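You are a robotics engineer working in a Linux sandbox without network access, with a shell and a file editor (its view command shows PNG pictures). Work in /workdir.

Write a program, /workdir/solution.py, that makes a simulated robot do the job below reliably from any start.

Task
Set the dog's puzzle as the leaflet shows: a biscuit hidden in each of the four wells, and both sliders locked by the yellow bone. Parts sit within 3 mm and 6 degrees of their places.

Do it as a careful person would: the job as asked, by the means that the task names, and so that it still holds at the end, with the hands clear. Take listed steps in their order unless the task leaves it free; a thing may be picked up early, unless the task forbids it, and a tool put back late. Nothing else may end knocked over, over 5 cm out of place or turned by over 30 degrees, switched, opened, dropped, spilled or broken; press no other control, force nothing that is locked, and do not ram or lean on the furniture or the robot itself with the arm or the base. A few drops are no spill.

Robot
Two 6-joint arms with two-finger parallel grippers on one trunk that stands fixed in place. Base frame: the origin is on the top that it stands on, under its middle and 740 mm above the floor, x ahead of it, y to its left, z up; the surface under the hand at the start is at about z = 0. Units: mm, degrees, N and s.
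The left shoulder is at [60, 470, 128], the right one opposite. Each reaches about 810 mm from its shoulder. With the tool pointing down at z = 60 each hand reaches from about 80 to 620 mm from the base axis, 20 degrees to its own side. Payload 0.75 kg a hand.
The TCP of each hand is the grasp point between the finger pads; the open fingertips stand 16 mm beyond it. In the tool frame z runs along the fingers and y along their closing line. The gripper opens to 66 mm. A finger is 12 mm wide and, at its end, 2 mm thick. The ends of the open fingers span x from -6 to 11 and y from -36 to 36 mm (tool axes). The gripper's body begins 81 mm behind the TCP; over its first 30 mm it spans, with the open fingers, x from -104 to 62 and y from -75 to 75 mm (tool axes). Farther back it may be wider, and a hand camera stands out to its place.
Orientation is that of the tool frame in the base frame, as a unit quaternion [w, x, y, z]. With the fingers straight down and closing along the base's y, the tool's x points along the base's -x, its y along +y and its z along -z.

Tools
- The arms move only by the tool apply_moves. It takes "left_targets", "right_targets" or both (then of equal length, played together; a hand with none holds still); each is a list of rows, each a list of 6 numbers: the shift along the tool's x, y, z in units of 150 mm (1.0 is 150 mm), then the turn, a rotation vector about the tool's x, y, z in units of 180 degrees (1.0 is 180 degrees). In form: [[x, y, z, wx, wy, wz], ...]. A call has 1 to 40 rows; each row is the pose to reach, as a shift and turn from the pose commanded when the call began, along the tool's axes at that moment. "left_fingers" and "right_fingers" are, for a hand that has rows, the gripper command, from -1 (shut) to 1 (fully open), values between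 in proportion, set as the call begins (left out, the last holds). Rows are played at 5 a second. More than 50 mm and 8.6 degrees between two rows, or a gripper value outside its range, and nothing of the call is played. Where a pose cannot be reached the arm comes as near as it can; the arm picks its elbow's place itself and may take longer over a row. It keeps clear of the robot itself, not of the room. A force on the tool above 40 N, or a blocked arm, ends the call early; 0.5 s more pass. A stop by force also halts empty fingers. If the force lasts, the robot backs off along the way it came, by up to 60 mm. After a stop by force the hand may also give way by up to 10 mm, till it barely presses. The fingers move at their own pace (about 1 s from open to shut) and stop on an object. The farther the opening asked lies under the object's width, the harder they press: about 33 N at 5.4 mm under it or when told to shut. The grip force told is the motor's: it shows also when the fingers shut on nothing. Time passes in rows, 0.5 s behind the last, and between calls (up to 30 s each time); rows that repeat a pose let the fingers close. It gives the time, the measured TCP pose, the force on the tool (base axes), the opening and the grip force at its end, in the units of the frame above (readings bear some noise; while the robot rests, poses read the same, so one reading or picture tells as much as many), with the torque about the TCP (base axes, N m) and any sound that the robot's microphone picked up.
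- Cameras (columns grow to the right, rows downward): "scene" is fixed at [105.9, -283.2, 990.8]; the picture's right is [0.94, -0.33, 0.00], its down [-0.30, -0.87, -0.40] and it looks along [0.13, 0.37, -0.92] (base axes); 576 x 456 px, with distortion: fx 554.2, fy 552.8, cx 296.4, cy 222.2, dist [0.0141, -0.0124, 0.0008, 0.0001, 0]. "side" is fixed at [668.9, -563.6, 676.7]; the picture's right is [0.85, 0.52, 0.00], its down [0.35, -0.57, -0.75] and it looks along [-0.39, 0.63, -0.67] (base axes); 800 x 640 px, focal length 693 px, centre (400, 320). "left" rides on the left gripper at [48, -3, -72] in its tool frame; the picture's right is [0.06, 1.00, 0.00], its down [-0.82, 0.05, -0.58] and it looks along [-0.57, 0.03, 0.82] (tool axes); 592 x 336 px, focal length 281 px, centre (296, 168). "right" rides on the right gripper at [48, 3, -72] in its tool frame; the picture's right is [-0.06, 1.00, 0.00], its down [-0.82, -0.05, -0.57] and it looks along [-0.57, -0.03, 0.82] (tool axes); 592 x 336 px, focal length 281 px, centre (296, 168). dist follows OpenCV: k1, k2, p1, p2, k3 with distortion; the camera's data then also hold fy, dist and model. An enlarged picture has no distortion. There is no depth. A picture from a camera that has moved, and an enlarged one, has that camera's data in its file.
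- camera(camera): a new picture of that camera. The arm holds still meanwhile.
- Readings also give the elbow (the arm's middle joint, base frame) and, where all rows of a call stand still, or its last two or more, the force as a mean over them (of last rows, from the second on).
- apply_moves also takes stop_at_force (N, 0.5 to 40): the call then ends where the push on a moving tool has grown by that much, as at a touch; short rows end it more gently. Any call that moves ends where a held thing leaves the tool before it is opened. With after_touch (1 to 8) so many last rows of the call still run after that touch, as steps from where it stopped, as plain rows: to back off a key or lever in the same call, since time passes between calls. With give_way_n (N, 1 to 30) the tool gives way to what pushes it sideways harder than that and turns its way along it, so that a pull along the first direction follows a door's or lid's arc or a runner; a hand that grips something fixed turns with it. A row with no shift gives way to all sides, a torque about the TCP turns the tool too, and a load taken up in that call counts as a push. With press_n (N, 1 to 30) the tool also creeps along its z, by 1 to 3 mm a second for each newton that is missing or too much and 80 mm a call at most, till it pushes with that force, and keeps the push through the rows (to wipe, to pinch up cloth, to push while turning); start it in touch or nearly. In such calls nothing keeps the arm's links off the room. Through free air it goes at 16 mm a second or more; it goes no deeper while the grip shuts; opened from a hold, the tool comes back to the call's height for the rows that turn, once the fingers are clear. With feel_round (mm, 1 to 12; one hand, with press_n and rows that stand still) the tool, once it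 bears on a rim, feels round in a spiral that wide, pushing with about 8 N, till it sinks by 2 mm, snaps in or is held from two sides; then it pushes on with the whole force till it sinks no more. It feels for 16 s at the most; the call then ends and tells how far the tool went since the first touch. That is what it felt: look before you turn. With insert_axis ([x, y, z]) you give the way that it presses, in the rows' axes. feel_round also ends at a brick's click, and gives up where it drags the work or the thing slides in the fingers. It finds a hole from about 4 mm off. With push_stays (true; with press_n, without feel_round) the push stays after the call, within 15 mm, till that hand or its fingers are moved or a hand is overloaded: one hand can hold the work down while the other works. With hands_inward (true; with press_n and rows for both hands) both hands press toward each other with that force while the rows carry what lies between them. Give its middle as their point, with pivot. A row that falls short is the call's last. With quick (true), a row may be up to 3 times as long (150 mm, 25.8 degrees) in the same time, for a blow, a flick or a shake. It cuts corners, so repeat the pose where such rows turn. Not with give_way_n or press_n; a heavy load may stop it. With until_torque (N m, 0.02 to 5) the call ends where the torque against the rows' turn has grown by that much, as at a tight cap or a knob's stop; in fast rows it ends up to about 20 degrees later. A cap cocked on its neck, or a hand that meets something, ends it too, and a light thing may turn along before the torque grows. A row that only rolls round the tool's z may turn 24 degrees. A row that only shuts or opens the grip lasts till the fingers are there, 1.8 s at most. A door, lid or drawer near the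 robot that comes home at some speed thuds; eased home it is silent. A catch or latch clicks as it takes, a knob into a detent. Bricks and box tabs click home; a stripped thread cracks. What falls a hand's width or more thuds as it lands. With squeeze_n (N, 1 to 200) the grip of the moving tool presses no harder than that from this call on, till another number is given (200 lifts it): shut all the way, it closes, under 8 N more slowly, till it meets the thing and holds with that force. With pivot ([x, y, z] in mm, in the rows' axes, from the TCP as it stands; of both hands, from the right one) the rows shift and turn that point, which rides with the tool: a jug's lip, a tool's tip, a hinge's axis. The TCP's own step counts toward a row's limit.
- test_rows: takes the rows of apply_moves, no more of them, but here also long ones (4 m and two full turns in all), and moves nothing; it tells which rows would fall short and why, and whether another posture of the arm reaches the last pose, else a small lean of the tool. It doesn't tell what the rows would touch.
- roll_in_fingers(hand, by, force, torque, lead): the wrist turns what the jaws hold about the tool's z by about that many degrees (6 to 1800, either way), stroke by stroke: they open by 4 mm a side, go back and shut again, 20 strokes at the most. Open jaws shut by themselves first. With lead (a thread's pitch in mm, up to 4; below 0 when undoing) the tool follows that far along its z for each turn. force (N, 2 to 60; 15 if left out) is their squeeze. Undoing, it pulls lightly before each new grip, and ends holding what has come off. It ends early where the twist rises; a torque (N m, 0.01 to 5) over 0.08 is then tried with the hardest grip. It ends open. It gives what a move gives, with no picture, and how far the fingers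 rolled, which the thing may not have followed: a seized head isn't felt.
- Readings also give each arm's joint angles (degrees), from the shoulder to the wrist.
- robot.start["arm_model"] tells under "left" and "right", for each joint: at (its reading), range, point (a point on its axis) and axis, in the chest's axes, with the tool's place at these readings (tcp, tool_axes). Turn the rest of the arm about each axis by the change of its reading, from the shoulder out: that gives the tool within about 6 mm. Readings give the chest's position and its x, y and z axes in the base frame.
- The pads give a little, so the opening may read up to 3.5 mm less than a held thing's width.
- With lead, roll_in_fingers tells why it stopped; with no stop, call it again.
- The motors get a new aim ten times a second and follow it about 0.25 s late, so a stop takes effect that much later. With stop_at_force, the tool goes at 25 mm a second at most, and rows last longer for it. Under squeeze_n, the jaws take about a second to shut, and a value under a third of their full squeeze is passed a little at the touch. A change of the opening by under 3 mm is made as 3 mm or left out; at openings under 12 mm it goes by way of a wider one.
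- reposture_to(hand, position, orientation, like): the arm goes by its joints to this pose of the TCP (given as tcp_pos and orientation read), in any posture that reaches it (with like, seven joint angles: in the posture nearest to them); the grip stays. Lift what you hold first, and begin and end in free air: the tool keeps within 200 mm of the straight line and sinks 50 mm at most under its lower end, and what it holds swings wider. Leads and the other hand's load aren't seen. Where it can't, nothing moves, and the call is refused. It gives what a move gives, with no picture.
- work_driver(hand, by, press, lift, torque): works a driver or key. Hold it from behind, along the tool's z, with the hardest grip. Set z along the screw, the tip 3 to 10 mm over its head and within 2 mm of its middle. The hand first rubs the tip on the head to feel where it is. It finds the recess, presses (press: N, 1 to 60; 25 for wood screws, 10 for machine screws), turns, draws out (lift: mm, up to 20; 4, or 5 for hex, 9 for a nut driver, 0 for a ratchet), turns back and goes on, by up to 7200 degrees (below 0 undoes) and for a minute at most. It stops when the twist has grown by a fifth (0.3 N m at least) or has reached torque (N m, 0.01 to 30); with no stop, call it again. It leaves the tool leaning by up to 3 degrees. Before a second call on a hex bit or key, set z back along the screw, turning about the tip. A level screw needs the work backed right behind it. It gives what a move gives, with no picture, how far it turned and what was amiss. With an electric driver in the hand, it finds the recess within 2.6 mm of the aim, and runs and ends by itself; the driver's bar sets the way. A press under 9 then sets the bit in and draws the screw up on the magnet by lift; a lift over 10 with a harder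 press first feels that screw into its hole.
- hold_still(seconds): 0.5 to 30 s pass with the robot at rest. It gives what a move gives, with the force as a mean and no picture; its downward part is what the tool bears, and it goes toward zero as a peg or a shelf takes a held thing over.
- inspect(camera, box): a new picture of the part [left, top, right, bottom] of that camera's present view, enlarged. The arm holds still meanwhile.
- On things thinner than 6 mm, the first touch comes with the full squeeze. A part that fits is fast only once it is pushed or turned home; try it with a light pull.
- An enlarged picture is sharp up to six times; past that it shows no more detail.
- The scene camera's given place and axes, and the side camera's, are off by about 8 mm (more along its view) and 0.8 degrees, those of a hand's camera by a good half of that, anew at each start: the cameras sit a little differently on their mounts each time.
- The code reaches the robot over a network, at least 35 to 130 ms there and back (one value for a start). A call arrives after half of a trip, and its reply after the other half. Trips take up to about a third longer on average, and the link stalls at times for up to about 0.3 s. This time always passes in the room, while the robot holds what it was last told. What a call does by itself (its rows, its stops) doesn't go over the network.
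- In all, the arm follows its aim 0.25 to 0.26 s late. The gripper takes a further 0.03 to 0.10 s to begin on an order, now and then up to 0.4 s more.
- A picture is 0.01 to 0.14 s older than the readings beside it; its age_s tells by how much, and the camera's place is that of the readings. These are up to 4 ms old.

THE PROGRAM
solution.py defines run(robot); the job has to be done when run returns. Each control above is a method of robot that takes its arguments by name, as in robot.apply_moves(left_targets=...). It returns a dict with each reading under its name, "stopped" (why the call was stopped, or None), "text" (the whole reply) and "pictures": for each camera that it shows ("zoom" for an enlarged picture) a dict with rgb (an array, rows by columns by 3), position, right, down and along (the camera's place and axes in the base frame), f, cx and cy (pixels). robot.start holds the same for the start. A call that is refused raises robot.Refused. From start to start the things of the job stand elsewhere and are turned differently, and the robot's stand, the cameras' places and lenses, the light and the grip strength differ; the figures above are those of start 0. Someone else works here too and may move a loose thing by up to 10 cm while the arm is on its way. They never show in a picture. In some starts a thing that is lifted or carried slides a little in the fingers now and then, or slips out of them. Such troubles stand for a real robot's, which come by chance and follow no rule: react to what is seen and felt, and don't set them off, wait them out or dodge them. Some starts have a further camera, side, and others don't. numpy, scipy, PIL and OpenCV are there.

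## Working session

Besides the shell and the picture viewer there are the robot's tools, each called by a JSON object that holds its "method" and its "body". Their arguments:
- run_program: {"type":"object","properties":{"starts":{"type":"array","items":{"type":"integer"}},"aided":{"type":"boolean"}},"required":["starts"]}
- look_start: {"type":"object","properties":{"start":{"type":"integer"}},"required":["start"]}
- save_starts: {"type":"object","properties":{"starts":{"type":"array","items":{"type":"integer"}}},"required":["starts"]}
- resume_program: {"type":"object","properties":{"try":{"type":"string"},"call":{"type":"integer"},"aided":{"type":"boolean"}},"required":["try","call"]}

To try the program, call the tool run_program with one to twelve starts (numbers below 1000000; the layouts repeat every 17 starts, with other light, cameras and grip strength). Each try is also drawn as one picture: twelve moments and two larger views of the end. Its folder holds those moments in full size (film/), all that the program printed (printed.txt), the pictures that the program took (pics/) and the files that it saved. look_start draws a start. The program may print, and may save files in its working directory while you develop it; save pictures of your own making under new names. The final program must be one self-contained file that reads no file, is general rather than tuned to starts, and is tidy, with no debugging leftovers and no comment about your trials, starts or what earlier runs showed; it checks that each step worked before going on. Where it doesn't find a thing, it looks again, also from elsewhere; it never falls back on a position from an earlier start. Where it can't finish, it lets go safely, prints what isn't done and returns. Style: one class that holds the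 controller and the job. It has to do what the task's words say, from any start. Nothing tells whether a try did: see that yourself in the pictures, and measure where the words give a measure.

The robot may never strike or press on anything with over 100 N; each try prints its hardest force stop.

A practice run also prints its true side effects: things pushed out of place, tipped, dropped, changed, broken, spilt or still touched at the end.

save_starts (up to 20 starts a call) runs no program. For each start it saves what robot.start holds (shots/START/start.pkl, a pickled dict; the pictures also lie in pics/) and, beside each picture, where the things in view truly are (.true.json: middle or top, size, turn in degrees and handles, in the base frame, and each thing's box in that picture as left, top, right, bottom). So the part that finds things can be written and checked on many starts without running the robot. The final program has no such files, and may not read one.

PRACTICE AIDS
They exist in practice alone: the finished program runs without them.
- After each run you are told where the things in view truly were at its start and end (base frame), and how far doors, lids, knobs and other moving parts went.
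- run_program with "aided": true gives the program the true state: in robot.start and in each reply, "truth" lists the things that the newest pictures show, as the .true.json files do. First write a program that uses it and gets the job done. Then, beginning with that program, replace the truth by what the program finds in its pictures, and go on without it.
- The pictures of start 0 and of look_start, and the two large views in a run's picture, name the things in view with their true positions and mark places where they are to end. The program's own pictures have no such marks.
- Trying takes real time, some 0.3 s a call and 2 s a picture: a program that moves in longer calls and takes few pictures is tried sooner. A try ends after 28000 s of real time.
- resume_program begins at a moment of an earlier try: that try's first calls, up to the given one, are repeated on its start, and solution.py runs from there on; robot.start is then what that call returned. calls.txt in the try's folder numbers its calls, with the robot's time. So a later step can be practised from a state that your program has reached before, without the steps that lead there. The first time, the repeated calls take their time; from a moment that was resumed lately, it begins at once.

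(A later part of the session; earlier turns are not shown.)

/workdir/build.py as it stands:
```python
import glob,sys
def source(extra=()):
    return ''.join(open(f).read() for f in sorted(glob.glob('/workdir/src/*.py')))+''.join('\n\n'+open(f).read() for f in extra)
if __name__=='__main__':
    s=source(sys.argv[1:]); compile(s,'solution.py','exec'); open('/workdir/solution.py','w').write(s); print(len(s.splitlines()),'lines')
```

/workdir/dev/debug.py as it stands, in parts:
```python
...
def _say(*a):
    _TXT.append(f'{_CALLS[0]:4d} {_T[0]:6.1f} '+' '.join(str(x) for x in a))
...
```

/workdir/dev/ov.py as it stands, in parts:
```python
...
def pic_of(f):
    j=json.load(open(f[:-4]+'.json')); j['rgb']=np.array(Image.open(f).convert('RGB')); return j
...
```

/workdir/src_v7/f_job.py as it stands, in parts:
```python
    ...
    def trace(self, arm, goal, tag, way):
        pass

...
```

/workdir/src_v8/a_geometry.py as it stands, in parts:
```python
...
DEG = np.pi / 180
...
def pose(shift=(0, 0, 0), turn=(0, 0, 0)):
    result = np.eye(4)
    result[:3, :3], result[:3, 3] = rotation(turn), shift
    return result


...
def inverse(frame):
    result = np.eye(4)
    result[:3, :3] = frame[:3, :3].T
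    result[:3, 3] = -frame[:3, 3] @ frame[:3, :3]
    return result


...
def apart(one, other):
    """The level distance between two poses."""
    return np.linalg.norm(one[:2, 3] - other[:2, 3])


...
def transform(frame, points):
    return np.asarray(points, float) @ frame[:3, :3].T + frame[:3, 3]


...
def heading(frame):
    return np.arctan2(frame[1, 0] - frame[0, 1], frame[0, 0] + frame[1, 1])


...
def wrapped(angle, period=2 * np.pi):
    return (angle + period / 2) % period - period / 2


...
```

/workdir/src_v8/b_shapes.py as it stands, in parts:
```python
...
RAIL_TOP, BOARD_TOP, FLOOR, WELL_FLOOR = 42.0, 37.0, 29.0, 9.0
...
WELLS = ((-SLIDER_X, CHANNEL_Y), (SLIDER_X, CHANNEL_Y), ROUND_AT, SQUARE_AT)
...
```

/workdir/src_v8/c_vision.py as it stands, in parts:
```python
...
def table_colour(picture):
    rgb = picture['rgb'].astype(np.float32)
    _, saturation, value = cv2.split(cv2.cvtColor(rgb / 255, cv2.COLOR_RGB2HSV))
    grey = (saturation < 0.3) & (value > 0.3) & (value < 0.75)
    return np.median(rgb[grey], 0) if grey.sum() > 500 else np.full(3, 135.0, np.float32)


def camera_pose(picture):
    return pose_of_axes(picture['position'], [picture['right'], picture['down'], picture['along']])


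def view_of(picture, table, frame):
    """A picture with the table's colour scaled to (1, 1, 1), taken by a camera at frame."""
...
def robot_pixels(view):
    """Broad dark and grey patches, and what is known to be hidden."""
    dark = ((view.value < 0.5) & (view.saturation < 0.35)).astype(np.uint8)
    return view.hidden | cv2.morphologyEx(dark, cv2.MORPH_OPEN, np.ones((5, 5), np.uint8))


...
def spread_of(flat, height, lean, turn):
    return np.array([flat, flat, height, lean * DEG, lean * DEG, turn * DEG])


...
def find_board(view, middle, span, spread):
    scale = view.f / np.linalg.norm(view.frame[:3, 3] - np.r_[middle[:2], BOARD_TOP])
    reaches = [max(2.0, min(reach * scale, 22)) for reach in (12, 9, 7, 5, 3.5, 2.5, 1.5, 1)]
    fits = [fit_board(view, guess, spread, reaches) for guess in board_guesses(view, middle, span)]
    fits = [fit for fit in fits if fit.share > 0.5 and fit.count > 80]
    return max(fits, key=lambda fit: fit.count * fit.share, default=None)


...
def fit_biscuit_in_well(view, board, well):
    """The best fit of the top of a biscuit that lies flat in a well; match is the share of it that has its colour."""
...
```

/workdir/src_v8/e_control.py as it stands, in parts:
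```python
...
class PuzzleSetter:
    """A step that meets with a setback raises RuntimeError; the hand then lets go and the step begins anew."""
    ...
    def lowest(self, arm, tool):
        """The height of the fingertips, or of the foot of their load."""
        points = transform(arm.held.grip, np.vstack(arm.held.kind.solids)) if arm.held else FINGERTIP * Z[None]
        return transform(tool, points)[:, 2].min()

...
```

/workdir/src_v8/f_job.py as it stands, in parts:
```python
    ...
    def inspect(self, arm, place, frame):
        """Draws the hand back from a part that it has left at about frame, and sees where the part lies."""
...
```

```bash
cd /workdir/dev && cat lib.py | head -40; cat > bt.py <<'EOF'
from lib import *
from ov import pic_of
run=sys.argv[1]; bx,by,ba=map(float,sys.argv[2:5])
d=f'/workdir/runs/{run}'
files=sorted(glob.glob(d+'/pics/*_left.png')+glob.glob(d+'/pics/*_right.png'))
tab={s:table_colour(pic_of(d+f'/pics/000_{s}.png')) for s in ('left','right')}
B=pose((bx,by,0),Z*ba*DEG); ims=[]
for f in files[5:]:
    j=pic_of(f); side=f.split('_')[-1][:-4]
    v=view_of(j,tab[side],camera_pose(j))
    fit=find_board(v,B[:3,3],70,spread_of(30,15,4,8))
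    if not fit or fit.share<0.6 or abs(wrapped(heading(fit.pose)-heading(B)))>0.3: continue
    v.hidden=robot_pixels(v)
    out=[]
    for w in WELLS:
        g=fit_biscuit_in_well(v,fit.pose,pose((*w,WELL_FLOOR)))
        at=(inverse(fit.pose)@g.pose)[:2,3]-w
        out.append('%5.1f %5.1f (%2d %.1f)'%(*at,g.count,g.match) if g.share>0.76 and g.count>=18 and g.match>0.2 else ' '*20)
    print(f.split('/')[-1].ljust(14),'%.2f'%fit.share,' | '.join(out),flush=True)
EOF
(python3 bt.py 028_start1007 212 -96 -179 > /tmp/a.txt 2>&1 &  python3 bt.py 028_start1001 246 54 -35.5 > /tmp/b.txt 2>&1; wait); cat /tmp/a.txt; echo; cat /tmp/b.txt
```

```text
import sys,pickle,glob,json,time
sys.path.insert(0,'/workdir')
import build
open('/workdir/dev/built.py','w').write(build.source())
from built import *
from PIL import Image
np.set_printoptions(precision=2,suppress=True,linewidth=200,sign=' ',floatmode='fixed')
def dots(im,pix,col=(255,0,0),r=14):
    for p in pix:
        if abs(p).max()<3000: cv2.circle(im,(int(p[0]*16),int(p[1]*16)),r,col,-1,cv2.LINE_AA,4)
    return im
def sheet(ims,cols=3,out='/workdir/pics/m.png',scale=1):
    h=max(i.shape[0] for i in ims); w=max(i.shape[1] for i in ims)
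    W=Image.new('RGB',(w*cols,h*((len(ims)+cols-1)//cols)))
    for j,i in enumerate(ims): W.paste(Image.fromarray(i),((j%cols)*w,(j//cols)*h))
    if scale!=1: W=W.resize((int(W.width*scale),int(W.height*scale)),Image.LANCZOS)
    W.save(out)
def show(d): return np.r_[d[:3],d[3:]/DEG]
def truth(i):
    T={}
    for f in glob.glob(f'/workdir/shots/{i}/pics/*.true.json'):
        for t in json.load(open(f))['things']: T[t['name'],tuple(t['centre'])]=t
    return list(T.values())
019_left.png   0.99                      |                      |                      |                     
022_left.png   0.93                      |                      |                      |                     
026_right.png  0.97                      |                      |                      |                     
029_right.png  0.99                      |                      |                      |                     
031_right.png  0.94                      |                      |                      |                     
054_left.png   0.80                      |                      |                      |                     
058_left.png   0.89                      |                      |                      |                     
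061_left.png   0.88                      |                      |                      |                     
069_left.png   0.98                      |  -0.1  -0.1 (29 1.0) |                      |                     
089_left.png   0.85                      |   0.1  -0.1 (24 1.0) |                      |                     
093_left.png   0.75                      |                      |                      |                     
095_left.png   0.83                      |                      |                      |                     
098_left.png   0.76                      |                      |                      |                     
104_left.png   0.96   0.1  -0.7 (24 1.0) |   0.0  -0.0 (24 1.0) |                      |                     
129_right.png  0.68                      |                      |                      |                     
151_right.png  0.94   0.3  -1.9 (30 1.0) |   0.1  -1.2 (29 0.9) |   0.4   1.5 (39 1.0) |                     
154_right.png  0.94   0.2  -2.0 (20 0.9) |  -0.0  -1.2 (21 1.0) |   0.4   1.5 (40 1.0) |                     
168_right.png  0.97   0.1  -2.1 (24 1.0) |  -0.1  -1.1 (18 1.0) |   0.2   0.5 (40 1.0) |                     
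173_left.png   0.79                      |                      |                      |                     
188_left.png   0.75                      |                      |  -0.6   1.7 (24 0.9) |                     
191_left.png   0.76                      |                      |                      |                     
194_left.png   0.79                      |                      |                      |                     
201_left.png   0.74                      |                      |                      |                     
207_left.png   0.87                      |                      |                      |   0.9   3.6 (33 1.0)
211_right.png  0.97  -0.3  -2.0 (21 0.9) |  -0.3  -1.4 (24 1.0) |                      |   0.8   2.1 (40 1.0)
223_right.png  0.98  -0.5  -2.0 (21 0.9) |  -0.2  -1.4 (24 0.9) |                      |  -0.1  -0.3 (35 1.0)
239_right.png  0.96                      |   0.2  -0.7 (34 1.0) |  -0.5   0.6 (37 1.0) |                     
243_right.png  0.60                      |                      |  -0.5   1.8 (18 1.0) |                     
250_right.png  0.90                      |                      |                      |                     
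256_right.png  0.97  -0.1  -1.4 (40 1.0) |  -0.6  -1.2 (29 1.0) |  -0.5   0.4 (40 1.0) |                     
259_right.png  0.96   0.2  -1.5 (40 1.0) |  -0.2  -1.0 (38 1.0) |                      |                     
262_right.png  0.98   0.4  -1.5 (38 1.0) |                      |                      |                     
265_right.png  0.96  -0.1  -1.5 (40 1.0) |  -0.3  -1.1 (39 1.0) |                      |                     
272_right.png  0.87                      |  -0.3  -1.0 (38 1.0) |                      |                     
281_right.png  0.74                      |                      |                      |                     
297_left.png   0.97                      |  -0.2  -0.6 (29 1.0) |  -0.5   1.5 (24 0.9) |                     
300_left.png   0.96                      |                      |                      |  -0.2   0.8 (25 1.0)
308_left.png   0.87                      |                      |   1.4   1.1 (20 0.8) |                     
313_left.png   0.96                      |  -1.1   0.4 (31 1.0) |   1.7   0.6 (24 0.9) |                     
316_left.png   0.95                      |  -1.0   0.1 (40 1.0) |   2.0   0.5 (31 1.0) |   1.6   0.8 (27 1.0)
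320_left.png   0.96                      |  -0.9   0.1 (39 1.0) |   1.8   0.5 (28 1.0) |   1.4   0.8 (40 1.0)
323_left.png   0.97                      |  -0.8   0.5 (30 1.0) |   2.1   0.8 (27 0.9) |   1.8   1.1 (19 1.0)
329_left.png   0.91                      |                      |                      |                     
331_left.png   0.91                      |                      |                      |                     
333_left.png   0.69                      |                      |                      |                     
339_left.png   0.96                      |                      |                      |   1.4   1.0 (27 0.9)
343_right.png  0.95                      |                      |                      |   1.3  -1.6 (25 0.9)
357_right.png  0.73                      |                      |   1.7  -0.8 (35 1.0) |   1.8  -0.5 (23 1.0)
381_right.png  0.99                      |                      |                      |                     
384_right.png  0.93                      |                      |   2.4  -0.7 (40 1.0) |                     
387_right.png  0.93                      |                      |   2.2  -0.7 (40 1.0) |                     
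404_right.png  0.93                      |                      |  -0.0  -1.0 (40 1.0) |                     
407_right.png  0.92                      |                      |   0.0  -1.0 (39 1.0) |                     
423_right.png  0.87                      |                      |                      |   2.0  -0.3 (19 1.0)
426_right.png  0.87                      |                      |                      |   1.8  -0.3 (19 1.0)
433_right.png  0.90                      |                      |                      |                     
437_right.png  0.88                      |                      |                      |                     
439_right.png  0.86                      |                      |                      |   1.9  -0.4 (19 1.0)
450_right.png  0.95                      |                      |                      |                     
453_right.png  0.94                      |                      |                      |   1.6  -0.5 (40 1.0)
463_right.png  0.93                      |                      |                      |   1.7  -0.6 (39 1.0)
472_right.png  0.94                      |                      |                      |   1.6  -0.5 (40 1.0)
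489_left.png   0.67                      |                      |                      |                     
491_left.png   0.87                      |                      |                      |                     
495_left.png   0.89                      |                      |                      |                     
499_left.png   0.89                      |                      |                      |                     
505_left.png   0.77                      |                      |                      |                     
511_left.png   0.95                      |                      |                      |                     
514_left.png   0.85                      |                      |                      |                     
518_right.png  0.97                      |                      |                      |                     
521_right.png  0.94                      |                      |                      |                     

019_left.png   0.95                      |                      |                      |                     
022_left.png   0.99                      |                      |                      |                     
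026_right.png  0.97                      |                      |                      |                     
028_right.png  1.00                      |                      |                      |                     
031_right.png  0.97                      |                      |                      |                     
039_right.png  0.97                      |                      |                      |                     
041_right.png  0.89                      |                      |                      |                     
053_right.png  0.88                      |                      |                      |                     
057_right.png  0.86                      |                      |                      |                     
059_right.png  0.86                      |                      |                      |                     
061_right.png  0.86                      |                      |                      |                     
067_right.png  0.87                      |                      |                      |                     
069_right.png  0.88                      |                      |                      |                     
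075_right.png  1.00                      |  -0.7  -0.9 (32 1.0) |                      |                     
079_right.png  0.94                      |                      |                      |                     
081_right.png  0.88                      |                      |                      |                     
097_right.png  0.73                      |   0.1  -0.4 (40 1.0) |                      |                     
103_right.png  0.90                      |                      |                      |                     
105_right.png  0.90                      |                      |                      |                     
107_right.png  0.88                      |                      |                      |                     
110_right.png  0.89                      |                      |                      |                     
115_right.png  0.87                      |                      |                      |                     
122_right.png  0.98  -0.4  -0.7 (39 1.0) |                      |                      |                     
128_right.png  0.92                      |                      |                      |                     
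130_right.png  0.72                      |                      |                      |                     
143_right.png  0.80                      |                      |                      |                     
146_right.png  0.74                      |                      |                      |                     
149_right.png  0.73                      |                      |                      |                     
156_right.png  0.78                      |                      |                      |                     
159_right.png  0.73                      |                      |                      |                     
162_right.png  0.77                      |                      |                      |                     
166_right.png  0.84                      |                      |                      |                     
169_right.png  0.81                      |                      |                      |                     
175_right.png  0.98                      |                      |                      |  -1.0   2.0 (39 1.0)
193_right.png  0.74                      |                      |                      |  -0.1   2.4 (40 1.0)
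197_right.png  0.81                      |                      |                      |                     
201_right.png  0.78                      |                      |                      |                     
206_right.png  0.80                      |                      |                      |                     
209_right.png  0.78                      |                      |                      |                     
216_right.png  0.83                      |                      |                      |                     
222_right.png  0.97                      |                      |  -1.5   1.2 (40 1.0) |  -0.1   2.3 (39 1.0)
227_left.png   0.99  -0.4  -1.5 (24 0.9) |   0.1  -1.4 (23 0.9) |  -1.4   0.6 (39 1.0) |                     
243_left.png   0.96  -0.1  -1.5 (23 0.9) |   0.1  -1.4 (22 0.8) |   0.4   0.0 (40 1.0) |                     
246_left.png   1.00                      |                      |  -0.2   0.4 (40 1.0) |  -0.7   1.9 (40 1.0)
263_left.png   0.99                      |                      |  -0.3   0.5 (39 1.0) |   0.6   0.1 (40 1.0)
267_left.png   0.95                      |                      |                      |                     
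282_left.png   0.99                      |                      |  -0.3   0.4 (39 1.0) |                     
284_left.png   0.96                      |                      |  -0.1   0.2 (39 1.0) |                     
286_left.png   0.97                      |                      |   0.1   0.2 (32 1.0) |                     
293_left.png   0.98                      |                      |  -0.3   0.4 (38 1.0) |                     
299_left.png   0.97  -0.8  -1.2 (40 1.0) |  -0.6  -1.1 (20 1.0) |  -0.1   0.4 (39 1.0) |                     
302_left.png   0.98                      |  -0.4  -1.2 (40 1.0) |                      |   0.9   0.1 (40 1.0)
305_left.png   0.98  -0.3  -1.2 (39 1.0) |   0.3  -1.0 (40 1.0) |                      |   1.2   0.2 (40 1.0)
308_left.png   1.00  -0.7  -0.9 (40 1.0) |  -0.7  -0.9 (40 1.0) |  -0.1   0.8 (40 1.0) |   0.6   0.3 (40 1.0)
314_left.png   0.92                      |  -0.6  -0.9 (39 1.0) |                      |                     
316_left.png   0.91                      |  -0.4  -0.9 (39 1.0) |                      |                     
318_left.png   0.91                      |  -0.3  -0.8 (39 1.0) |                      |                     
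324_left.png   1.00                      |  -0.4  -0.8 (40 1.0) |   0.3   0.5 (40 1.0) |                     
347_right.png  0.93                      |                      |  -0.3   1.2 (31 1.0) |                     
350_right.png  0.92                      |                      |  -0.3   1.1 (28 0.8) |   0.8   0.6 (31 1.0)
358_right.png  0.93                      |                      |  -0.3   1.3 (31 0.9) |   0.7   0.6 (30 1.0)
362_right.png  0.92                      |                      |  -0.3   1.2 (30 0.9) |   0.7   0.6 (30 1.0)
370_right.png  0.94                      |  -0.4  -0.6 (24 1.0) |   1.3   0.4 (23 0.8) |                     
375_right.png  0.99                      |  -0.2  -0.6 (40 1.0) |                      |                     
378_right.png  0.99                      |  -0.3  -0.6 (38 1.0) |   1.4   0.3 (40 1.0) |   0.7   0.5 (38 1.0)
381_right.png  0.98                      |  -0.3  -0.6 (40 1.0) |                      |   0.6   0.6 (40 1.0)
384_right.png  0.97                      |   0.1  -0.3 (36 1.0) |   1.6   0.6 (34 1.0) |   1.1   1.1 (36 1.0)
389_right.png  0.95                      |                      |                      |                     
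391_right.png  0.96                      |                      |                      |                     
394_right.png  0.93                      |                      |                      |                     
398_right.png  0.95                      |                      |                      |   0.6   1.1 (36 1.0)
427_left.png   0.68                      |                      |                      |                     
432_left.png   0.90                      |                      |                      |                     
436_left.png   0.92                      |                      |   2.0  -0.7 (39 1.0) |   1.2  -0.1 (40 1.0)
439_left.png   0.87                      |                      |   2.9  -1.2 (34 1.0) |   2.0  -1.3 (22 0.7)
441_left.png   0.96                      |                      |   3.1  -1.1 (23 0.8) |                     
451_left.png   0.88                      |                      |                      |                     
454_left.png   0.98                      |                      |                      |   1.0   0.1 (40 1.0)
460_left.png   0.94                      |                      |                      |   1.2  -0.3 (39 1.0)
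465_left.png   1.00                      |                      |                      |   1.2  -0.2 (24 1.0)
468_left.png   0.88                      |                      |                      |   0.9  -0.4 (40 1.0)
472_right.png  0.98                      |                      |                      |                     
474_right.png  0.92                      |                      |                      |                     
485_right.png  0.71                      |                      |                      |                     
489_right.png  0.91                      |                      |                      |                     
492_right.png  0.93                      |                      |                      |                     
494_right.png  0.92                      |                      |                      |                     
496_right.png  0.93                      |                      |                      |                     
501_right.png  0.87                      |                      |                      |                     
507_right.png  0.82                      |                      |                      |                     
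510_right.png  0.85                      |                      |                      |                     
514_left.png   0.88                      |                      |                      |                     
517_left.png   0.87                      |                      |                      |                     
```

```bash
cd /workdir && head -c 900 shots/0/pics/000_scene.true.json; echo; sed -n 270,320p runs/028_start1007/calls.txt | tr '\n' ';' ; cat build.py; cat dev/exp_drop.py
```

```text
{"time_s": 0.0, "things": [{"name": "dog puzzle board", "centre": [356.0, 23.0, 21.0], "size": [210.0, 184.0, 42.0], "yaw": -84.0, "tilt": 0, "foot_top_z": [0.0, 42.0], "box": [312, 185, 416, 319]}, {"name": "dog biscuit", "centre": [188.0, 38.0, 8.0], "size": [26.0, 26.0, 16.0], "yaw": -76.0, "tilt": 0, "foot_top_z": [0.0, 16.0], "box": [283, 263, 297, 278]}, {"name": "dog biscuit", "centre": [165.0, 224.0, 8.0], "size": [26.0, 26.0, 16.0], "yaw": 82.0, "tilt": 0, "foot_top_z": [0.0, 16.0], "box": [244, 184, 258, 198]}, {"name": "dog biscuit", "centre": [162.0, 106.0, 8.0], "size": [26.0, 26.0, 16.0], "yaw": 42.0, "tilt": 0, "foot_top_z": [0.0, 16.0], "box": [259, 236, 273, 250]}, {"name": "dog biscuit", "centre": [262.0, 236.0, 8.0], "size": [26.0, 26.0, 16.0], "yaw": 154.0, "tilt": 0, "foot_top_z": [0.0, 16.0], "box": [287, 165, 301, 179]}, {"name": "blue slider", "centre": [369.0, 21
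270 371.0 s apply_moves;271 371.0 s camera;272 372.1 s apply_moves;273 373.3 s apply_moves;274 374.9 s apply_moves;275 376.5 s apply_moves;276 376.5 s camera;277 378.8 s apply_moves;278 379.6 s apply_moves;279 379.7 s camera;280 381.4 s apply_moves;281 382.1 s apply_moves;282 382.2 s camera;283 383.2 s apply_moves;284 385.3 s apply_moves;285 385.4 s camera;286 387.0 s apply_moves;287 389.0 s apply_moves;288 390.2 s apply_moves;289 392.0 s apply_moves;290 394.0 s apply_moves;291 394.1 s camera;292 395.9 s apply_moves;293 396.0 s camera;294 397.6 s apply_moves;295 397.7 s camera;296 399.1 s apply_moves;297 400.3 s apply_moves;298 401.9 s apply_moves;299 403.5 s apply_moves;300 403.6 s camera;301 404.7 s apply_moves;302 409.9 s apply_moves;303 413.5 s apply_moves;304 413.6 s camera;305 415.5 s apply_moves;306 415.6 s camera;307 416.4 s apply_moves;308 418.4 s apply_moves;309 418.5 s camera;310 419.7 s apply_moves;311 420.9 s apply_moves;312 422.4 s apply_moves;313 423.2 s apply_moves;314 423.3 s camera;315 425.5 s apply_moves;316 428.5 s apply_moves;317 428.6 s camera;318 430.6 s apply_moves;319 431.8 s apply_moves;320 431.9 s camera;import glob,sys
def source(extra=()):
    return ''.join(open(f).read() for f in sorted(glob.glob('/workdir/src/*.py')))+''.join('\n\n'+open(f).read() for f in extra)
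if __name__=='__main__':
    s=source(sys.argv[1:]); compile(s,'solution.py','exec'); open('/workdir/solution.py','w').write(s); print(len(s.splitlines()),'lines')
_rng=np.random.default_rng(int(time.time()*1000)%100000)
_dropped=set()
_carry=PuzzleSetter.carry
def _carry2(self,arm,entry):
    goal=_carry(self,arm,entry); kind=arm.held.kind
    if kind.name not in _dropped and kind.name in DROP:
        _dropped.add(kind.name)
        share=_rng.uniform(0,1)
        over=raised(goal,_rng.uniform(25,70)); over[:2,3]+=_rng.normal(0,1,2)*(12 if share<.5 else 45)
        tool=drawn_in(arm,self.holding(arm,over)); self.travel(arm,tool)
        _say('NOTE DROP',kind.name,_f(over[:3,3]))
        self.set_fingers(arm,arm.held.span+14); self.set_fingers(arm,0)
        self.check_grip(arm,self.look(arm))
    return goal
PuzzleSetter.carry=_carry2
DROP=(['biscuit','biscuit','biscuit','slider','bone','round cover','square cover'][_rng.integers(7)],)
```

```bash
cd /workdir && cat > dev/exp_watch.py <<'EOF'
import inspect as _ins
_W={}
_send=PuzzleSetter.send
def _send2(s,arm,aims,**o):
    try: _send(s,arm,aims,**o)
    finally:
        if s.board is not None and sum(p.part is not None for p in s.places)>=2 and s.lowest(arm,arm.tool)<95 and apart(arm.tool,s.board)<150:
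            r=s.robot._r.camera(camera='scene'); T=r['truth']; T=T['things'] if isinstance(T,dict) else T
            b=[t for t in T if 'board' in t['name']]
            if b:
                B=pose((*b[0]['centre'][:2],0),Z*b[0]['yaw']*DEG); out=[]
                for w in WELLS:
                    c=[t for t in T if 'biscuit' in t['name'] and np.linalg.norm(transform(inverse(B),t['centre'])[:2]-w)<8 and t['centre'][2]<25]
                    out.append('%4.0f %4.0f %4.0f'%(*c[0]['centre'][:2],c[0]['yaw'])+' (%4.1f %4.1f)'%tuple(transform(inverse(B),c[0]['centre'])[:2]-w) if c else ' '*26)
                fr=[f.function for f in _ins.stack()[1:9] if f.function not in ('new','follow','take_step','attempt','run','_send2')]
                _say('WATCH %4.0f %4.0f %4.0f %4.0f t%d |'%(*b[0]['centre'],b[0]['yaw'],b[0]['tilt']),' | '.join(out),'|',arm.held and arm.held.kind.name,'<'.join(fr))
PuzzleSetter.send=_send2
EOF
python3 build.py dev/debug.py dev/exp_watch.py
```

```text
1914 lines
```

{"method": "run_program", "body": {"starts": [1001,1007,1012,1009], "aided": true}}

```text
start 1001: the program ran to its end; ended at 663 s after 706 calls; force stops 0; side effects: none; picture: runs/030_start1001/film.png
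truly, at the start (base frame, mm): dog puzzle board middle [246.0, 54.0, 21.0], turned -36.0 degrees; dog biscuit middle [222.0, -210.0, 8.0], turned -140.0 degrees; dog biscuit middle [162.0, -281.0, 8.0], turned 70.0 degrees; dog biscuit middle [191.0, -144.0, 8.0], turned 51.0 degrees; dog biscuit middle [58.0, -171.0, 8.0], turned 90.0 degrees; blue slider middle [-30.0, -194.0, 18.0], turned 163.0 degrees; blue slider middle [46.0, 226.0, 18.0], turned 39.0 degrees; yellow bone block middle [261.0, 304.0, 17.0], turned -119.0 degrees; red round cover middle [151.0, 267.0, 26.0], turned 142.0 degrees; green square cover middle [358.0, -135.0, 20.0], turned -100.0 degrees
truly, at the end (base frame, mm): dog puzzle board middle [246.0, 55.0, 21.0], turned -36.0 degrees; dog biscuit middle [179.0, 54.0, 17.0], turned -157.0 degrees; dog biscuit middle [231.0, 121.0, 17.0], turned -6.0 degrees; dog biscuit middle [267.0, -11.0, 17.0], turned 47.0 degrees; dog biscuit middle [314.0, 62.0, 17.0], turned 98.0 degrees; blue slider middle [267.0, -10.0, 47.0], turned 144.0 degrees; blue slider middle [177.0, 55.0, 47.0], turned 144.0 degrees; yellow bone block middle [222.0, 24.0, 46.0], turned 144.0 degrees; red round cover middle [230.0, 124.0, 55.0], turned -147.0 degrees; green square cover middle [315.0, 61.0, 49.0], turned -126.0 degrees
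Setback: the right hand finds no free way
Setback: the right hand finds no free way
Setback: the right hand finds no free way
The puzzle is set.
 512  663.2 END cpu 27

start 1007: the program ran to its end; ended at 697 s after 681 calls; force stops 0; side effects: none; picture: runs/030_start1007/film.png
truly, at the start (base frame, mm): dog puzzle board middle [213.0, -97.0, 21.0], turned -180.0 degrees; dog biscuit middle [355.0, 61.0, 8.0], turned 12.0 degrees; dog biscuit middle [285.0, 185.0, 8.0], turned 50.0 degrees; dog biscuit middle [432.0, 24.0, 8.0], turned -33.0 degrees; dog biscuit middle [388.0, 210.0, 8.0], turned -165.0 degrees; blue slider middle [463.0, 124.0, 18.0], turned -3.0 degrees; blue slider middle [340.0, -245.0, 18.0], turned 166.0 degrees; yellow bone block middle [132.0, -323.0, 17.0], turned -28.0 degrees; red round cover middle [242.0, -277.0, 26.0], turned 33.0 degrees; green square cover middle [316.0, 308.0, 20.0], turned -15.0 degrees; leaflet middle [631.0, -97.0, 133.0], turned -90.0 degrees
truly, at the end (base frame, mm): dog puzzle board middle [215.0, -96.0, 21.0], turned 178.0 degrees; dog biscuit middle [161.0, -55.0, 17.0], turned -15.0 degrees; dog biscuit middle [161.0, -141.0, 17.0], turned -77.0 degrees; dog biscuit middle [264.0, -143.0, 17.0], turned -15.0 degrees; dog biscuit middle [271.0, -58.0, 17.0], turned 160.0 degrees; blue slider middle [160.0, -55.0, 47.0], turned -2.0 degrees; blue slider middle [272.0, -58.0, 47.0], turned 178.0 degrees; yellow bone block middle [216.0, -57.0, 46.0], turned -2.0 degrees; red round cover middle [266.0, -144.0, 55.0], turned 137.0 degrees; green square cover middle [161.0, -140.0, 49.0], turned -2.0 degrees
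Setback: the left hand cannot put the biscuit there as it holds it
Setback: the slider needs another grip
The puzzle is set.
 507  697.1 END cpu 25

start 1012: the program ran to its end; ended at 703 s after 695 calls; force stops 0; side effects: none; picture: runs/030_start1012/film.png
truly, at the start (base frame, mm): dog puzzle board middle [368.0, -108.0, 21.0], turned -82.0 degrees; dog biscuit middle [175.0, -35.0, 8.0], turned 164.0 degrees; dog biscuit middle [244.0, 60.0, 8.0], turned 101.0 degrees; dog biscuit middle [443.0, 80.0, 8.0], turned -125.0 degrees; dog biscuit middle [336.0, 221.0, 8.0], turned -55.0 degrees; blue slider middle [377.0, 89.0, 18.0], turned 0.0 degrees; blue slider middle [347.0, -320.0, 18.0], turned 90.0 degrees; yellow bone block middle [458.0, -429.0, 17.0], turned -22.0 degrees; red round cover middle [160.0, -248.0, 26.0], turned -90.0 degrees; green square cover middle [357.0, 294.0, 20.0], turned -133.0 degrees; leaflet middle [640.0, -10.0, 133.0], turned -76.0 degrees
truly, at the end (base frame, mm): dog puzzle board middle [367.0, -114.0, 21.0], turned -81.0 degrees; dog biscuit middle [336.0, -173.0, 17.0], turned 40.0 degrees; dog biscuit middle [319.0, -65.0, 17.0], turned 32.0 degrees; dog biscuit middle [403.0, -55.0, 17.0], turned -148.0 degrees; dog biscuit middle [422.0, -158.0, 17.0], turned -155.0 degrees; blue slider middle [337.0, -176.0, 47.0], turned 99.0 degrees; blue slider middle [319.0, -65.0, 47.0], turned 99.0 degrees; yellow bone block middle [327.0, -121.0, 46.0], turned 99.0 degrees; red round cover middle [404.0, -56.0, 55.0], turned -96.0 degrees; green square cover middle [420.0, -159.0, 49.0], turned -81.0 degrees
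The puzzle is set.
 514  703.3 END cpu 25

start 1009: the program ran to its end; ended at 641 s after 612 calls; force stops 0; side effects: none; picture: runs/030_start1009/film.png
truly, at the start (base frame, mm): dog puzzle board middle [235.0, -42.0, 21.0], turned 28.0 degrees; dog biscuit middle [186.0, 129.0, 8.0], turned -64.0 degrees; dog biscuit middle [148.0, 283.0, 8.0], turned -57.0 degrees; dog biscuit middle [322.0, 209.0, 8.0], turned 60.0 degrees; dog biscuit middle [291.0, 309.0, 8.0], turned 67.0 degrees; blue slider middle [438.0, 224.0, 18.0], turned 110.0 degrees; blue slider middle [304.0, -372.0, 18.0], turned 136.0 degrees; yellow bone block middle [493.0, -245.0, 17.0], turned 25.0 degrees; red round cover middle [210.0, -317.0, 26.0], turned -109.0 degrees; green square cover middle [359.0, 300.0, 20.0], turned -30.0 degrees; leaflet middle [640.0, 60.0, 133.0], turned -96.0 degrees
truly, at the end (base frame, mm): dog puzzle board middle [235.0, -41.0, 21.0], turned 28.0 degrees; dog biscuit middle [206.0, -102.0, 17.0], turned -84.0 degrees; dog biscuit middle [259.0, 25.0, 17.0], turned -123.0 degrees; dog biscuit middle [303.0, -50.0, 17.0], turned 43.0 degrees; dog biscuit middle [168.0, -26.0, 17.0], turned 108.0 degrees; blue slider middle [304.0, -50.0, 47.0], turned 28.0 degrees; blue slider middle [205.0, -103.0, 47.0], turned -152.0 degrees; yellow bone block middle [253.0, -77.0, 46.0], turned 28.0 degrees; red round cover middle [166.0, -25.0, 55.0], turned -94.0 degrees; green square cover middle [259.0, 25.0, 49.0], turned 118.0 degrees
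The puzzle is set.
 451  641.0 END cpu 24
```

```bash
cd /workdir && cat > dev/wt.py <<'EOF'
import sys,glob,re
for d in sorted(glob.glob(f'/workdir/runs/{sys.argv[1]}')):
    print(d); prev=None
    for l in open(d+'/trace.txt'):
        if 'WATCH' in l:
            parts=l.split('WATCH')[1].split('|')
            key=parts[:5]
            if prev is None or any(a.strip() and b.strip() and a!=b for a,b in zip(key,prev)):
                print(l[:5]+'|'.join(parts).rstrip().replace('  ',' ').replace('( ','('))
            prev=[a if a.strip() else b for a,b in zip(key,prev or key)]
EOF
python3 dev/wt.py '030_start1012'; python3 dev/wt.py '030_start1001'
```

```text
/workdir/runs/030_start1012
  83  368 -108  21 -82 t0 | 321 -60  31 (1.4 0.1) | 337 -168  39 (-0.4 1.0) |              |              | None glide<rise<inspect
 314  368 -109  21 -82 t0 | 321 -61  31 (1.4 0.1) | 337 -169  39 (-0.4 1.0) | 405 -51 -150 (-0.3 -1.3) | 422 -155 -157 (1.1 1.1) | slider glide<slip_in<insert
 327  368 -111  21 -81 t0 | 320 -62  31 (-0.4 0.3) | 337 -170  39 (-2.1 0.2) | 404 -52 -149 (-0.6 -1.2) | 422 -156 -156 (0.9 0.3) | slider glide<slip_in<insert
 328  367 -111  21 -81 t0 | 320 -62  31 (-0.2 1.2) | 337 -170  39 (-1.9 1.1) | 404 -53 -149 (0.5 -0.4) | 422 -156 -156 (1.0 1.3) | slider glide<slip_in<insert
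 357  367 -111  21 -81 t0 | 320 -63  32 (0.7 1.1) | 337 -171  39 (-0.9 1.0) | 404 -53 -149 (0.5 -0.4) | 422 -156 -156 (1.0 1.3) | None settle<push
 358  367 -113  21 -81 t0 | 319 -65  32 (0.6 0.1) | 337 -173  40 (-0.9 1.0) | 403 -54 -148 (-0.6 -1.2) | 422 -157 -155 (0.1 1.4) | None settle<push
 361  367 -113  21 -81 t0 | 319 -65  32 (0.6 0.1) | 337 -173  40 (-0.9 1.0) | 403 -54 -148 (-0.6 -1.2) | 422 -158 -155 (1.0 1.3) | None glide<push
 403  367 -113  21 -81 t0 | 319 -65  32 (0.6 0.1) | 337 -173  40 (-0.9 1.0) | 403 -55 -148 (0.3 -1.4) | 422 -158 -155 (1.0 1.3) | bone glide<slip_in<insert
 404  367 -114  21 -81 t0 | 319 -65  32 (-0.4 0.3) | 337 -173  40 (-1.9 1.1) | 403 -55 -148 (-0.6 -1.2) | 422 -158 -155 (0.1 1.4) | bone glide<slip_in<insert
 496  367 -114  21 -81 t0 | 319 -65  32 (-0.4 0.3) | 336 -173  40 (-2.1 0.2) | 403 -55 -148 (-0.6 -1.2) | 422 -158 -155 (0.1 1.4) | square cover glide<slip_in<insert
/workdir/runs/030_start1001
 104  246  54  21 -36 t0 | 180  52 -157 (3.3 -0.4) | 267  -9  47 (-1.5 1.4) |              |              | None glide<rise<inspect
 124  246  54  21 -36 t0 | 180  53 -157 (2.7 0.4) | 267  -9  47 (-1.5 1.4) |              |              | None glide<centre
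 140  246  54  21 -36 t0 | 180  53 -157 (2.7 0.4) | 269  -8  47 (-0.4 3.4) |              |              | None settle<centre
 142  246  54  21 -36 t0 | 180  53 -157 (2.7 0.4) | 268 -11  47 (0.5 0.3) |              |              | None settle<centre
 143  246  54  21 -36 t0 | 180  53 -157 (2.7 0.4) | 268 -12  47 (1.1 -0.5) |              |              | None glide<centre
 249  246  54  21 -36 t0 | 180  53 -157 (2.7 0.4) | 268 -12  47 (1.1 -0.5) | 233 122  -5 (1.5 1.4) | 313  64  99 (-3.7 1.5) | None settle<centre
 251  246  54  21 -36 t0 | 180  53 -157 (2.7 0.4) | 268 -12  47 (1.1 -0.5) | 233 121  -5 (2.1 0.6) | 313  64  99 (-3.7 1.5) | None glide<centre
 253  246  54  21 -36 t0 | 180  53 -157 (2.7 0.4) | 268 -12  47 (1.1 -0.5) | 232 121  -5 (1.3 -0.0) | 313  64  99 (-3.7 1.5) | None settle<centre
 256  246  54  21 -36 t0 | 180  53 -157 (2.7 0.4) | 268 -12  47 (1.1 -0.5) | 231 120  -6 (1.1 -1.4) | 313  64  99 (-3.7 1.5) | None glide<centre
 270  246  54  21 -36 t0 | 180  53 -157 (2.7 0.4) | 268 -12  47 (1.1 -0.5) | 231 120  -6 (1.1 -1.4) | 314  64  99 (-2.9 2.1) | None glide<centre
 271  246  54  21 -36 t0 | 180  53 -157 (2.7 0.4) | 268 -12  47 (1.1 -0.5) | 231 120  -6 (1.1 -1.4) | 314  63  99 (-2.3 1.3) | None settle<centre
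 272  246  54  21 -36 t0 | 180  53 -157 (2.7 0.4) | 268 -12  47 (1.1 -0.5) | 231 120  -6 (1.1 -1.4) | 314  62  99 (-1.7 0.4) | None settle<centre
 298  246  54  21 -36 t0 | 180  53 -157 (2.7 0.4) | 268 -12  47 (1.1 -0.5) | 231 120  -6 (1.1 -1.4) | 314  62  98 (-1.7 0.4) | slider glide<slip_in<insert
 299  246  54  21 -36 t0 | 180  53 -157 (2.7 0.4) | 268 -12  47 (1.1 -0.5) | 231 121  -6 (0.5 -0.6) | 314  62  98 (-1.7 0.4) | slider glide<slip_in<insert
 420  246  55  21 -36 t0 | 180  54 -157 (2.7 0.4) | 268 -11  47 (1.1 -0.5) | 231 121  -6 (1.1 -1.4) | 314  62  98 (-1.1 -0.4) | bone glide<slip_in<insert
 421  246  55  21 -36 t0 | 179  54 -157 (1.9 -0.2) | 268 -11  47 (1.1 -0.5) | 231 121  -6 (1.1 -1.4) | 314  62  98 (-1.1 -0.4) | bone glide<slip_in<insert
 452  246  55  21 -36 t0 | 179  54 -157 (1.9 -0.2) | 267 -11  47 (0.3 -1.1) | 231 121  -6 (1.1 -1.4) | 314  62  98 (-1.1 -0.4) | round cover glide<slip_in<insert
```

```bash
cd /workdir && python3 dev/wt.py '030_start1007' | cut -c1-170; python3 dev/wt.py '030_start1009' | cut -c1-170; cat > dev/bstat.py <<'EOF'
import glob,re,sys,numpy as np
R=[]
for run in sys.argv[1:]:
  for d in sorted(glob.glob(f'/workdir/runs/{run}_start*')):
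    L=open(d+'/trace.txt').read().splitlines()
    B=next(l for l in L if 'BISC' in l)
    v=np.array([np.array(x.split(),float)[:2] for x in re.findall(r'\[(.*?)\]',B)])
    if len(v)==4:
        v[np.linalg.norm(v,axis=1)>10]=np.nan; R.append(v)
R=np.array(R); np.set_printoptions(precision=2,suppress=True)
print(len(R)); print('mean',np.nanmean(R,0)); print('std',np.nanstd(R,0))
n=np.linalg.norm(R,axis=2); print('rms',np.sqrt(np.nanmean(n**2,0))); print(np.sort(n[~np.isnan(n)])[-15:], (~np.isnan(n)).sum())
EOF
python3 dev/bstat.py 023 025 026 029 030
```

```text
/workdir/runs/030_start1007
  88  213 -97  21 -180 t0 | 266 -59 162 (2.5 2.0) | 159 -57 -14 (-1.5 -0.0) |              |              | None glide<rise<inspect
 100  213 -97  21 -180 t0 | 267 -59 162 (1.5 2.0) | 159 -57 -14 (-1.5 -0.0) |              |              | None glide<centre
 102  213 -97  21 -180 t0 | 267 -58 162 (1.5 1.0) | 159 -57 -14 (-1.5 -0.0) |              |              | None settle<centre
 103  213 -97  21 -180 t0 | 267 -57 162 (1.5 0.0) | 159 -57 -14 (-1.5 -0.0) |              |              | None settle<centre
 245  212 -98  21 180 t0 | 264 -58 162 (3.5 -0.0) | 158 -58 -14 (-1.5 0.0) | 263 -144 -14 (1.0 0.0) | 160 -143 -76 (-0.0 -1.0) | slider glide<slip_in<insert
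 267  212 -98  21 180 t0 | 265 -58 162 (2.5 -0.0) | 158 -58 -14 (-1.5 0.0) | 263 -144 -14 (1.0 0.0) | 160 -143 -76 (-0.0 -1.0) | None settle<centre
 268  212 -98  21 180 t0 | 265 -57 162 (2.5 -1.0) | 158 -58 -14 (-1.5 0.0) | 263 -144 -14 (1.0 0.0) | 160 -143 -76 (-0.0 -1.0) | None settle<centre
 269  212 -98  21 180 t0 | 265 -57 161 (2.5 -1.0) | 158 -58 -14 (-1.5 0.0) | 263 -144 -14 (1.0 0.0) | 160 -143 -76 (-0.0 -1.0) | None settle<centre
 270  212 -98  21 180 t0 | 267 -58 162 (0.5 -0.0) | 158 -58 -14 (-1.5 0.0) | 263 -144 -14 (1.0 0.0) | 160 -143 -76 (-0.0 -1.0) | None settle<centre
 271  212 -98  21 180 t0 | 268 -58 162 (-0.5 -0.0) | 158 -58 -14 (-1.5 0.0) | 263 -144 -14 (1.0 0.0) | 160 -143 -76 (-0.0 -1.0) | None glide<centre
 295  213 -98  21 180 t0 | 268 -58 162 (0.5 -0.0) | 158 -57 -14 (-0.5 -1.0) | 263 -144 -14 (2.0 0.0) | 160 -143 -76 (1.0 -1.0) | None settle<push
 296  213 -97  21 180 t0 | 269 -58 161 (-0.5 1.0) | 159 -57 -14 (-1.5 0.0) | 264 -144 -14 (1.0 1.0) | 160 -143 -76 (1.0 0.0) | None settle<push
 297  214 -97  21 179 t0 | 270 -58 161 (0.2 0.0) | 160 -56 -15 (-0.8 -0.1) | 265 -144 -15 (0.2 0.1) | 161 -142 -76 (0.2 -0.1) | None settle<push
 298  215 -97  21 179 t0 | 271 -58 161 (0.2 0.0) | 161 -56 -15 (-0.8 -0.1) | 265 -144 -15 (1.2 0.1) | 162 -142 -77 (0.2 -0.1) | None glide<push
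 469  215 -97  21 179 t0 | 271 -58 160 (0.2 0.0) | 161 -56 -15 (-0.8 -0.1) | 265 -144 -15 (1.2 0.1) | 162 -142 -77 (0.2 -0.1) | square cover glide<slip_in<insert
 473  215 -96  21 178 t0 | 271 -58 160 (0.9 0.1) | 161 -55 -15 (-0.1 0.9) | 264 -143 -15 (1.4 -0.7) | 161 -141 -77 (0.4 0.9) | square cover glide<rise<insert
/workdir/runs/030_start1009
  87  235 -42  21  28 t0 |              |              | 164 -23 108 (-1.8 4.1) | 259  28 -123 (2.1 4.5) | None glide<rise<inspect
 155  235 -42  21  28 t0 | 206 -102 -84 (1.7 0.6) | 303 -51  43 (0.3 0.1) | 164 -23 108 (-1.8 4.1) | 259  28 -123 (2.1 4.5) | None glide<centre
 156  235 -42  21  28 t0 | 207 -102 -84 (2.6 0.2) | 303 -51  43 (0.3 0.1) | 164 -23 108 (-1.8 4.1) | 259  28 -123 (2.1 4.5) | None settle<centre
 158  235 -42  21  28 t0 | 206 -102 -84 (1.7 0.6) | 303 -51  43 (0.3 0.1) | 164 -23 108 (-1.8 4.1) | 259  28 -123 (2.1 4.5) | None settle<centre
 163  235 -42  21  28 t0 | 205 -102 -84 (0.8 1.1) | 303 -51  43 (0.3 0.1) | 164 -23 108 (-1.8 4.1) | 259  28 -123 (2.1 4.5) | None glide<centre
 174  235 -42  21  28 t0 | 205 -102 -84 (0.8 1.1) | 303 -51  43 (0.3 0.1) | 164 -24 108 (-2.2 3.2) | 259  28 -123 (2.1 4.5) | None settle<centre
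 175  235 -42  21  28 t0 | 205 -102 -84 (0.8 1.1) | 303 -51  43 (0.3 0.1) | 164 -25 109 (-2.7 2.3) | 259  28 -123 (2.1 4.5) | None settle<centre
 176  235 -42  21  28 t0 | 205 -102 -84 (0.8 1.1) | 303 -51  43 (0.3 0.1) | 164 -24 108 (-2.2 3.2) | 259  28 -123 (2.1 4.5) | None glide<centre
 179  235 -42  21  28 t0 | 205 -102 -84 (0.8 1.1) | 303 -51  43 (0.3 0.1) | 165 -25 108 (-1.8 1.9) | 259  28 -123 (2.1 4.5) | None settle<centre
 181  235 -42  21  28 t0 | 205 -102 -84 (0.8 1.1) | 303 -51  43 (0.3 0.1) | 166 -25 108 (-0.9 1.4) | 259  28 -123 (2.1 4.5) | None settle<centre
 183  235 -42  21  28 t0 | 205 -102 -84 (0.8 1.1) | 303 -51  43 (0.3 0.1) | 168 -26 108 (0.4 -0.4) | 259  28 -123 (2.1 4.5) | None glide<centre
 194  235 -41  21  28 t0 | 205 -102 -84 (0.4 0.2) | 303 -50  43 (0.3 0.1) | 168 -26 108 (-0.1 -1.3) | 259  28 -123 (1.6 3.7) | None settle<centre
 195  235 -41  21  28 t0 | 206 -102 -84 (1.3 -0.2) | 303 -50  43 (0.3 0.1) | 168 -26 108 (-0.1 -1.3) | 259  28 -123 (1.6 3.7) | None glide<centre
 196  235 -41  21  28 t0 | 206 -102 -84 (1.3 -0.2) | 303 -50  43 (0.3 0.1) | 168 -26 108 (-0.1 -1.3) | 258  27 -123 (0.2 3.2) | None settle<centre
 200  235 -41  21  28 t0 | 206 -102 -84 (1.3 -0.2) | 303 -50  43 (0.3 0.1) | 168 -26 108 (-0.1 -1.3) | 259  27 -123 (1.1 2.8) | None settle<centre
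 202  235 -41  21  28 t0 | 206 -102 -84 (1.3 -0.2) | 303 -50  43 (0.3 0.1) | 168 -26 108 (-0.1 -1.3) | 259  26 -123 (0.6 1.9) | None settle<centre
 203  235 -41  21  28 t0 | 206 -102 -84 (1.3 -0.2) | 303 -50  43 (0.3 0.1) | 168 -26 108 (-0.1 -1.3) | 259  25 -123 (0.2 1.0) | None glide<centre
 235  235 -41  21  28 t0 | 205 -102 -84 (0.4 0.2) | 303 -50  43 (0.3 0.1) | 168 -26 108 (-0.1 -1.3) | 259  25 -123 (0.2 1.0) | slider glide<slip_in<insert
 292  235 -41  21  28 t0 | 206 -102 -83 (1.3 -0.2) | 303 -50  43 (0.3 0.1) | 168 -26 109 (-0.1 -1.3) | 259  25 -123 (0.2 1.0) | slider glide<slip_in<insert
 359  235 -41  21  28 t0 | 206 -102 -83 (1.3 -0.2) | 303 -50  43 (0.3 0.1) | 168 -26 108 (-0.1 -1.3) | 259  25 -123 (0.2 1.0) | bone glide<slip_in<insert
 360  235 -41  21  28 t0 | 206 -102 -84 (1.3 -0.2) | 303 -50  43 (0.3 0.1) | 168 -26 108 (-0.1 -1.3) | 259  25 -123 (0.2 1.0) | bone glide<slip_in<insert
41
mean [[ 0.26 -0.04]
 [-0.34  0.32]
 [ 0.12 -0.41]
 [-0.29 -0.4 ]]
std [[1.37 0.97]
 [1.12 1.09]
 [0.81 0.97]
 [0.74 0.81]]
rms [1.69 1.63 1.33 1.2 ]
[2.11 2.14 2.25 2.32 2.33 2.5  2.5  2.55 2.55 2.6  2.77 2.94 3.03 3.24
 4.22] 149
```

```bash
cd /workdir && cp solution.py /tmp/keep.py && cat > solution.py <<'EOF'
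def run(robot):
    r=robot.inspect(camera='scene',box=[300,180,430,325])
    p=r['pictures']['zoom']; print(p['rgb'].shape,p['f'],p['cx'],p['cy']); print(str(r['truth'])[:900])
    r=robot.inspect(camera='scene',box=[275,255,305,285])
    p=r['pictures']['zoom']; print(p['rgb'].shape,p['f'],p['cx'],p['cy']); print(str(r['truth'])[:900])
EOF
```

```text
(no output)
```

{"method": "run_program", "body": {"starts": [0], "aided": true}}

```text
start 0: the program ran to its end; ended at 0 s after 2 calls; force stops 0; side effects: none; picture: runs/031_start0/film.png
truly, at the start (base frame, mm): dog puzzle board middle [356.0, 23.0, 21.0], turned -84.0 degrees; dog biscuit middle [188.0, 38.0, 8.0], turned -76.0 degrees; dog biscuit middle [165.0, 224.0, 8.0], turned 82.0 degrees; dog biscuit middle [162.0, 106.0, 8.0], turned 42.0 degrees; dog biscuit middle [262.0, 236.0, 8.0], turned 154.0 degrees; blue slider middle [369.0, 212.0, 18.0], turned 172.0 degrees; blue slider middle [378.0, -181.0, 18.0], turned -9.0 degrees; yellow bone block middle [193.0, -121.0, 17.0], turned 39.0 degrees; red round cover middle [471.0, -257.0, 26.0], turned 173.0 degrees; green square cover middle [506.0, 126.0, 20.0], turned -180.0 degrees; leaflet middle [645.0, 67.0, 133.0], turned -90.0 degrees
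truly, at the end (base frame, mm): dog puzzle board middle [356.0, 23.0, 21.0], turned -84.0 degrees; dog biscuit middle [188.0, 38.0, 8.0], turned -76.0 degrees; dog biscuit middle [165.0, 224.0, 8.0], turned 82.0 degrees; dog biscuit middle [162.0, 106.0, 8.0], turned 42.0 degrees; dog biscuit middle [262.0, 236.0, 8.0], turned 154.0 degrees; blue slider middle [369.0, 212.0, 18.0], turned 172.0 degrees; blue slider middle [378.0, -181.0, 18.0], turned -9.0 degrees; yellow bone block middle [193.0, -121.0, 17.0], turned 39.0 degrees; red round cover middle [471.0, -257.0, 26.0], turned 173.0 degrees; green square cover middle [506.0, 126.0, 20.0], turned -180.0 degrees; leaflet middle [645.0, 67.0, 133.0], turned -90.0 degrees
(454, 576, 3) 1733.4 73.5 132.4
[{'name': 'dog puzzle board', 'centre': [356.0, 23.0, 21.0], 'size': [210.0, 184.0, 42.0], 'yaw': -84.0, 'tilt': 0, 'foot_top_z': [0.0, 42.0]}, {'name': 'dog biscuit', 'centre': [188.0, 38.0, 8.0], 'size': [26.0, 26.0, 16.0], 'yaw': -76.0, 'tilt': 0, 'foot_top_z': [0.0, 16.0]}, {'name': 'dog biscuit', 'centre': [165.0, 224.0, 8.0], 'size': [26.0, 26.0, 16.0], 'yaw': 82.0, 'tilt': 0, 'foot_top_z': [0.0, 16.0]}, {'name': 'dog biscuit', 'centre': [162.0, 106.0, 8.0], 'size': [26.0, 26.0, 16.0], 'yaw': 42.0, 'tilt': 0, 'foot_top_z': [0.0, 16.0]}, {'name': 'dog biscuit', 'centre': [262.0, 236.0, 8.0], 'size': [26.0, 26.0, 16.0], 'yaw': 154.0, 'tilt': 0, 'foot_top_z': [0.0, 16.0]}, {'name': 'blue slider', 'centre': [369.0, 212.0, 18.0], 'size': [52.0, 50.0, 35.0], 'yaw': 172.0, 'tilt': 0, 'foot_top_z': [0.0, 35.0]}, {'name': 'blue slider', 'centre': [378.0, -181.0, 18.0], 'size': [52.0, 50.0, 
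(454, 576, 3) 8381.2 384.6 -497.0
[{'name': 'dog puzzle board', 'centre': [356.0, 23.0, 21.0], 'size': [210.0, 184.0, 42.0], 'yaw': -84.0, 'tilt': 0, 'foot_top_z': [0.0, 42.0]}, {'name': 'dog biscuit', 'centre': [188.0, 38.0, 8.0], 'size': [26.0, 26.0, 16.0], 'yaw': -76.0, 'tilt': 0, 'foot_top_z': [0.0, 16.0]}, {'name': 'dog biscuit', 'centre': [165.0, 224.0, 8.0], 'size': [26.0, 26.0, 16.0], 'yaw': 82.0, 'tilt': 0, 'foot_top_z': [0.0, 16.0]}, {'name': 'dog biscuit', 'centre': [162.0, 106.0, 8.0], 'size': [26.0, 26.0, 16.0], 'yaw': 42.0, 'tilt': 0, 'foot_top_z': [0.0, 16.0]}, {'name': 'dog biscuit', 'centre': [262.0, 236.0, 8.0], 'size': [26.0, 26.0, 16.0], 'yaw': 154.0, 'tilt': 0, 'foot_top_z': [0.0, 16.0]}, {'name': 'blue slider', 'centre': [369.0, 212.0, 18.0], 'size': [52.0, 50.0, 35.0], 'yaw': 172.0, 'tilt': 0, 'foot_top_z': [0.0, 35.0]}, {'name': 'blue slider', 'centre': [378.0, -181.0, 18.0], 'size': [52.0, 50.0,
```

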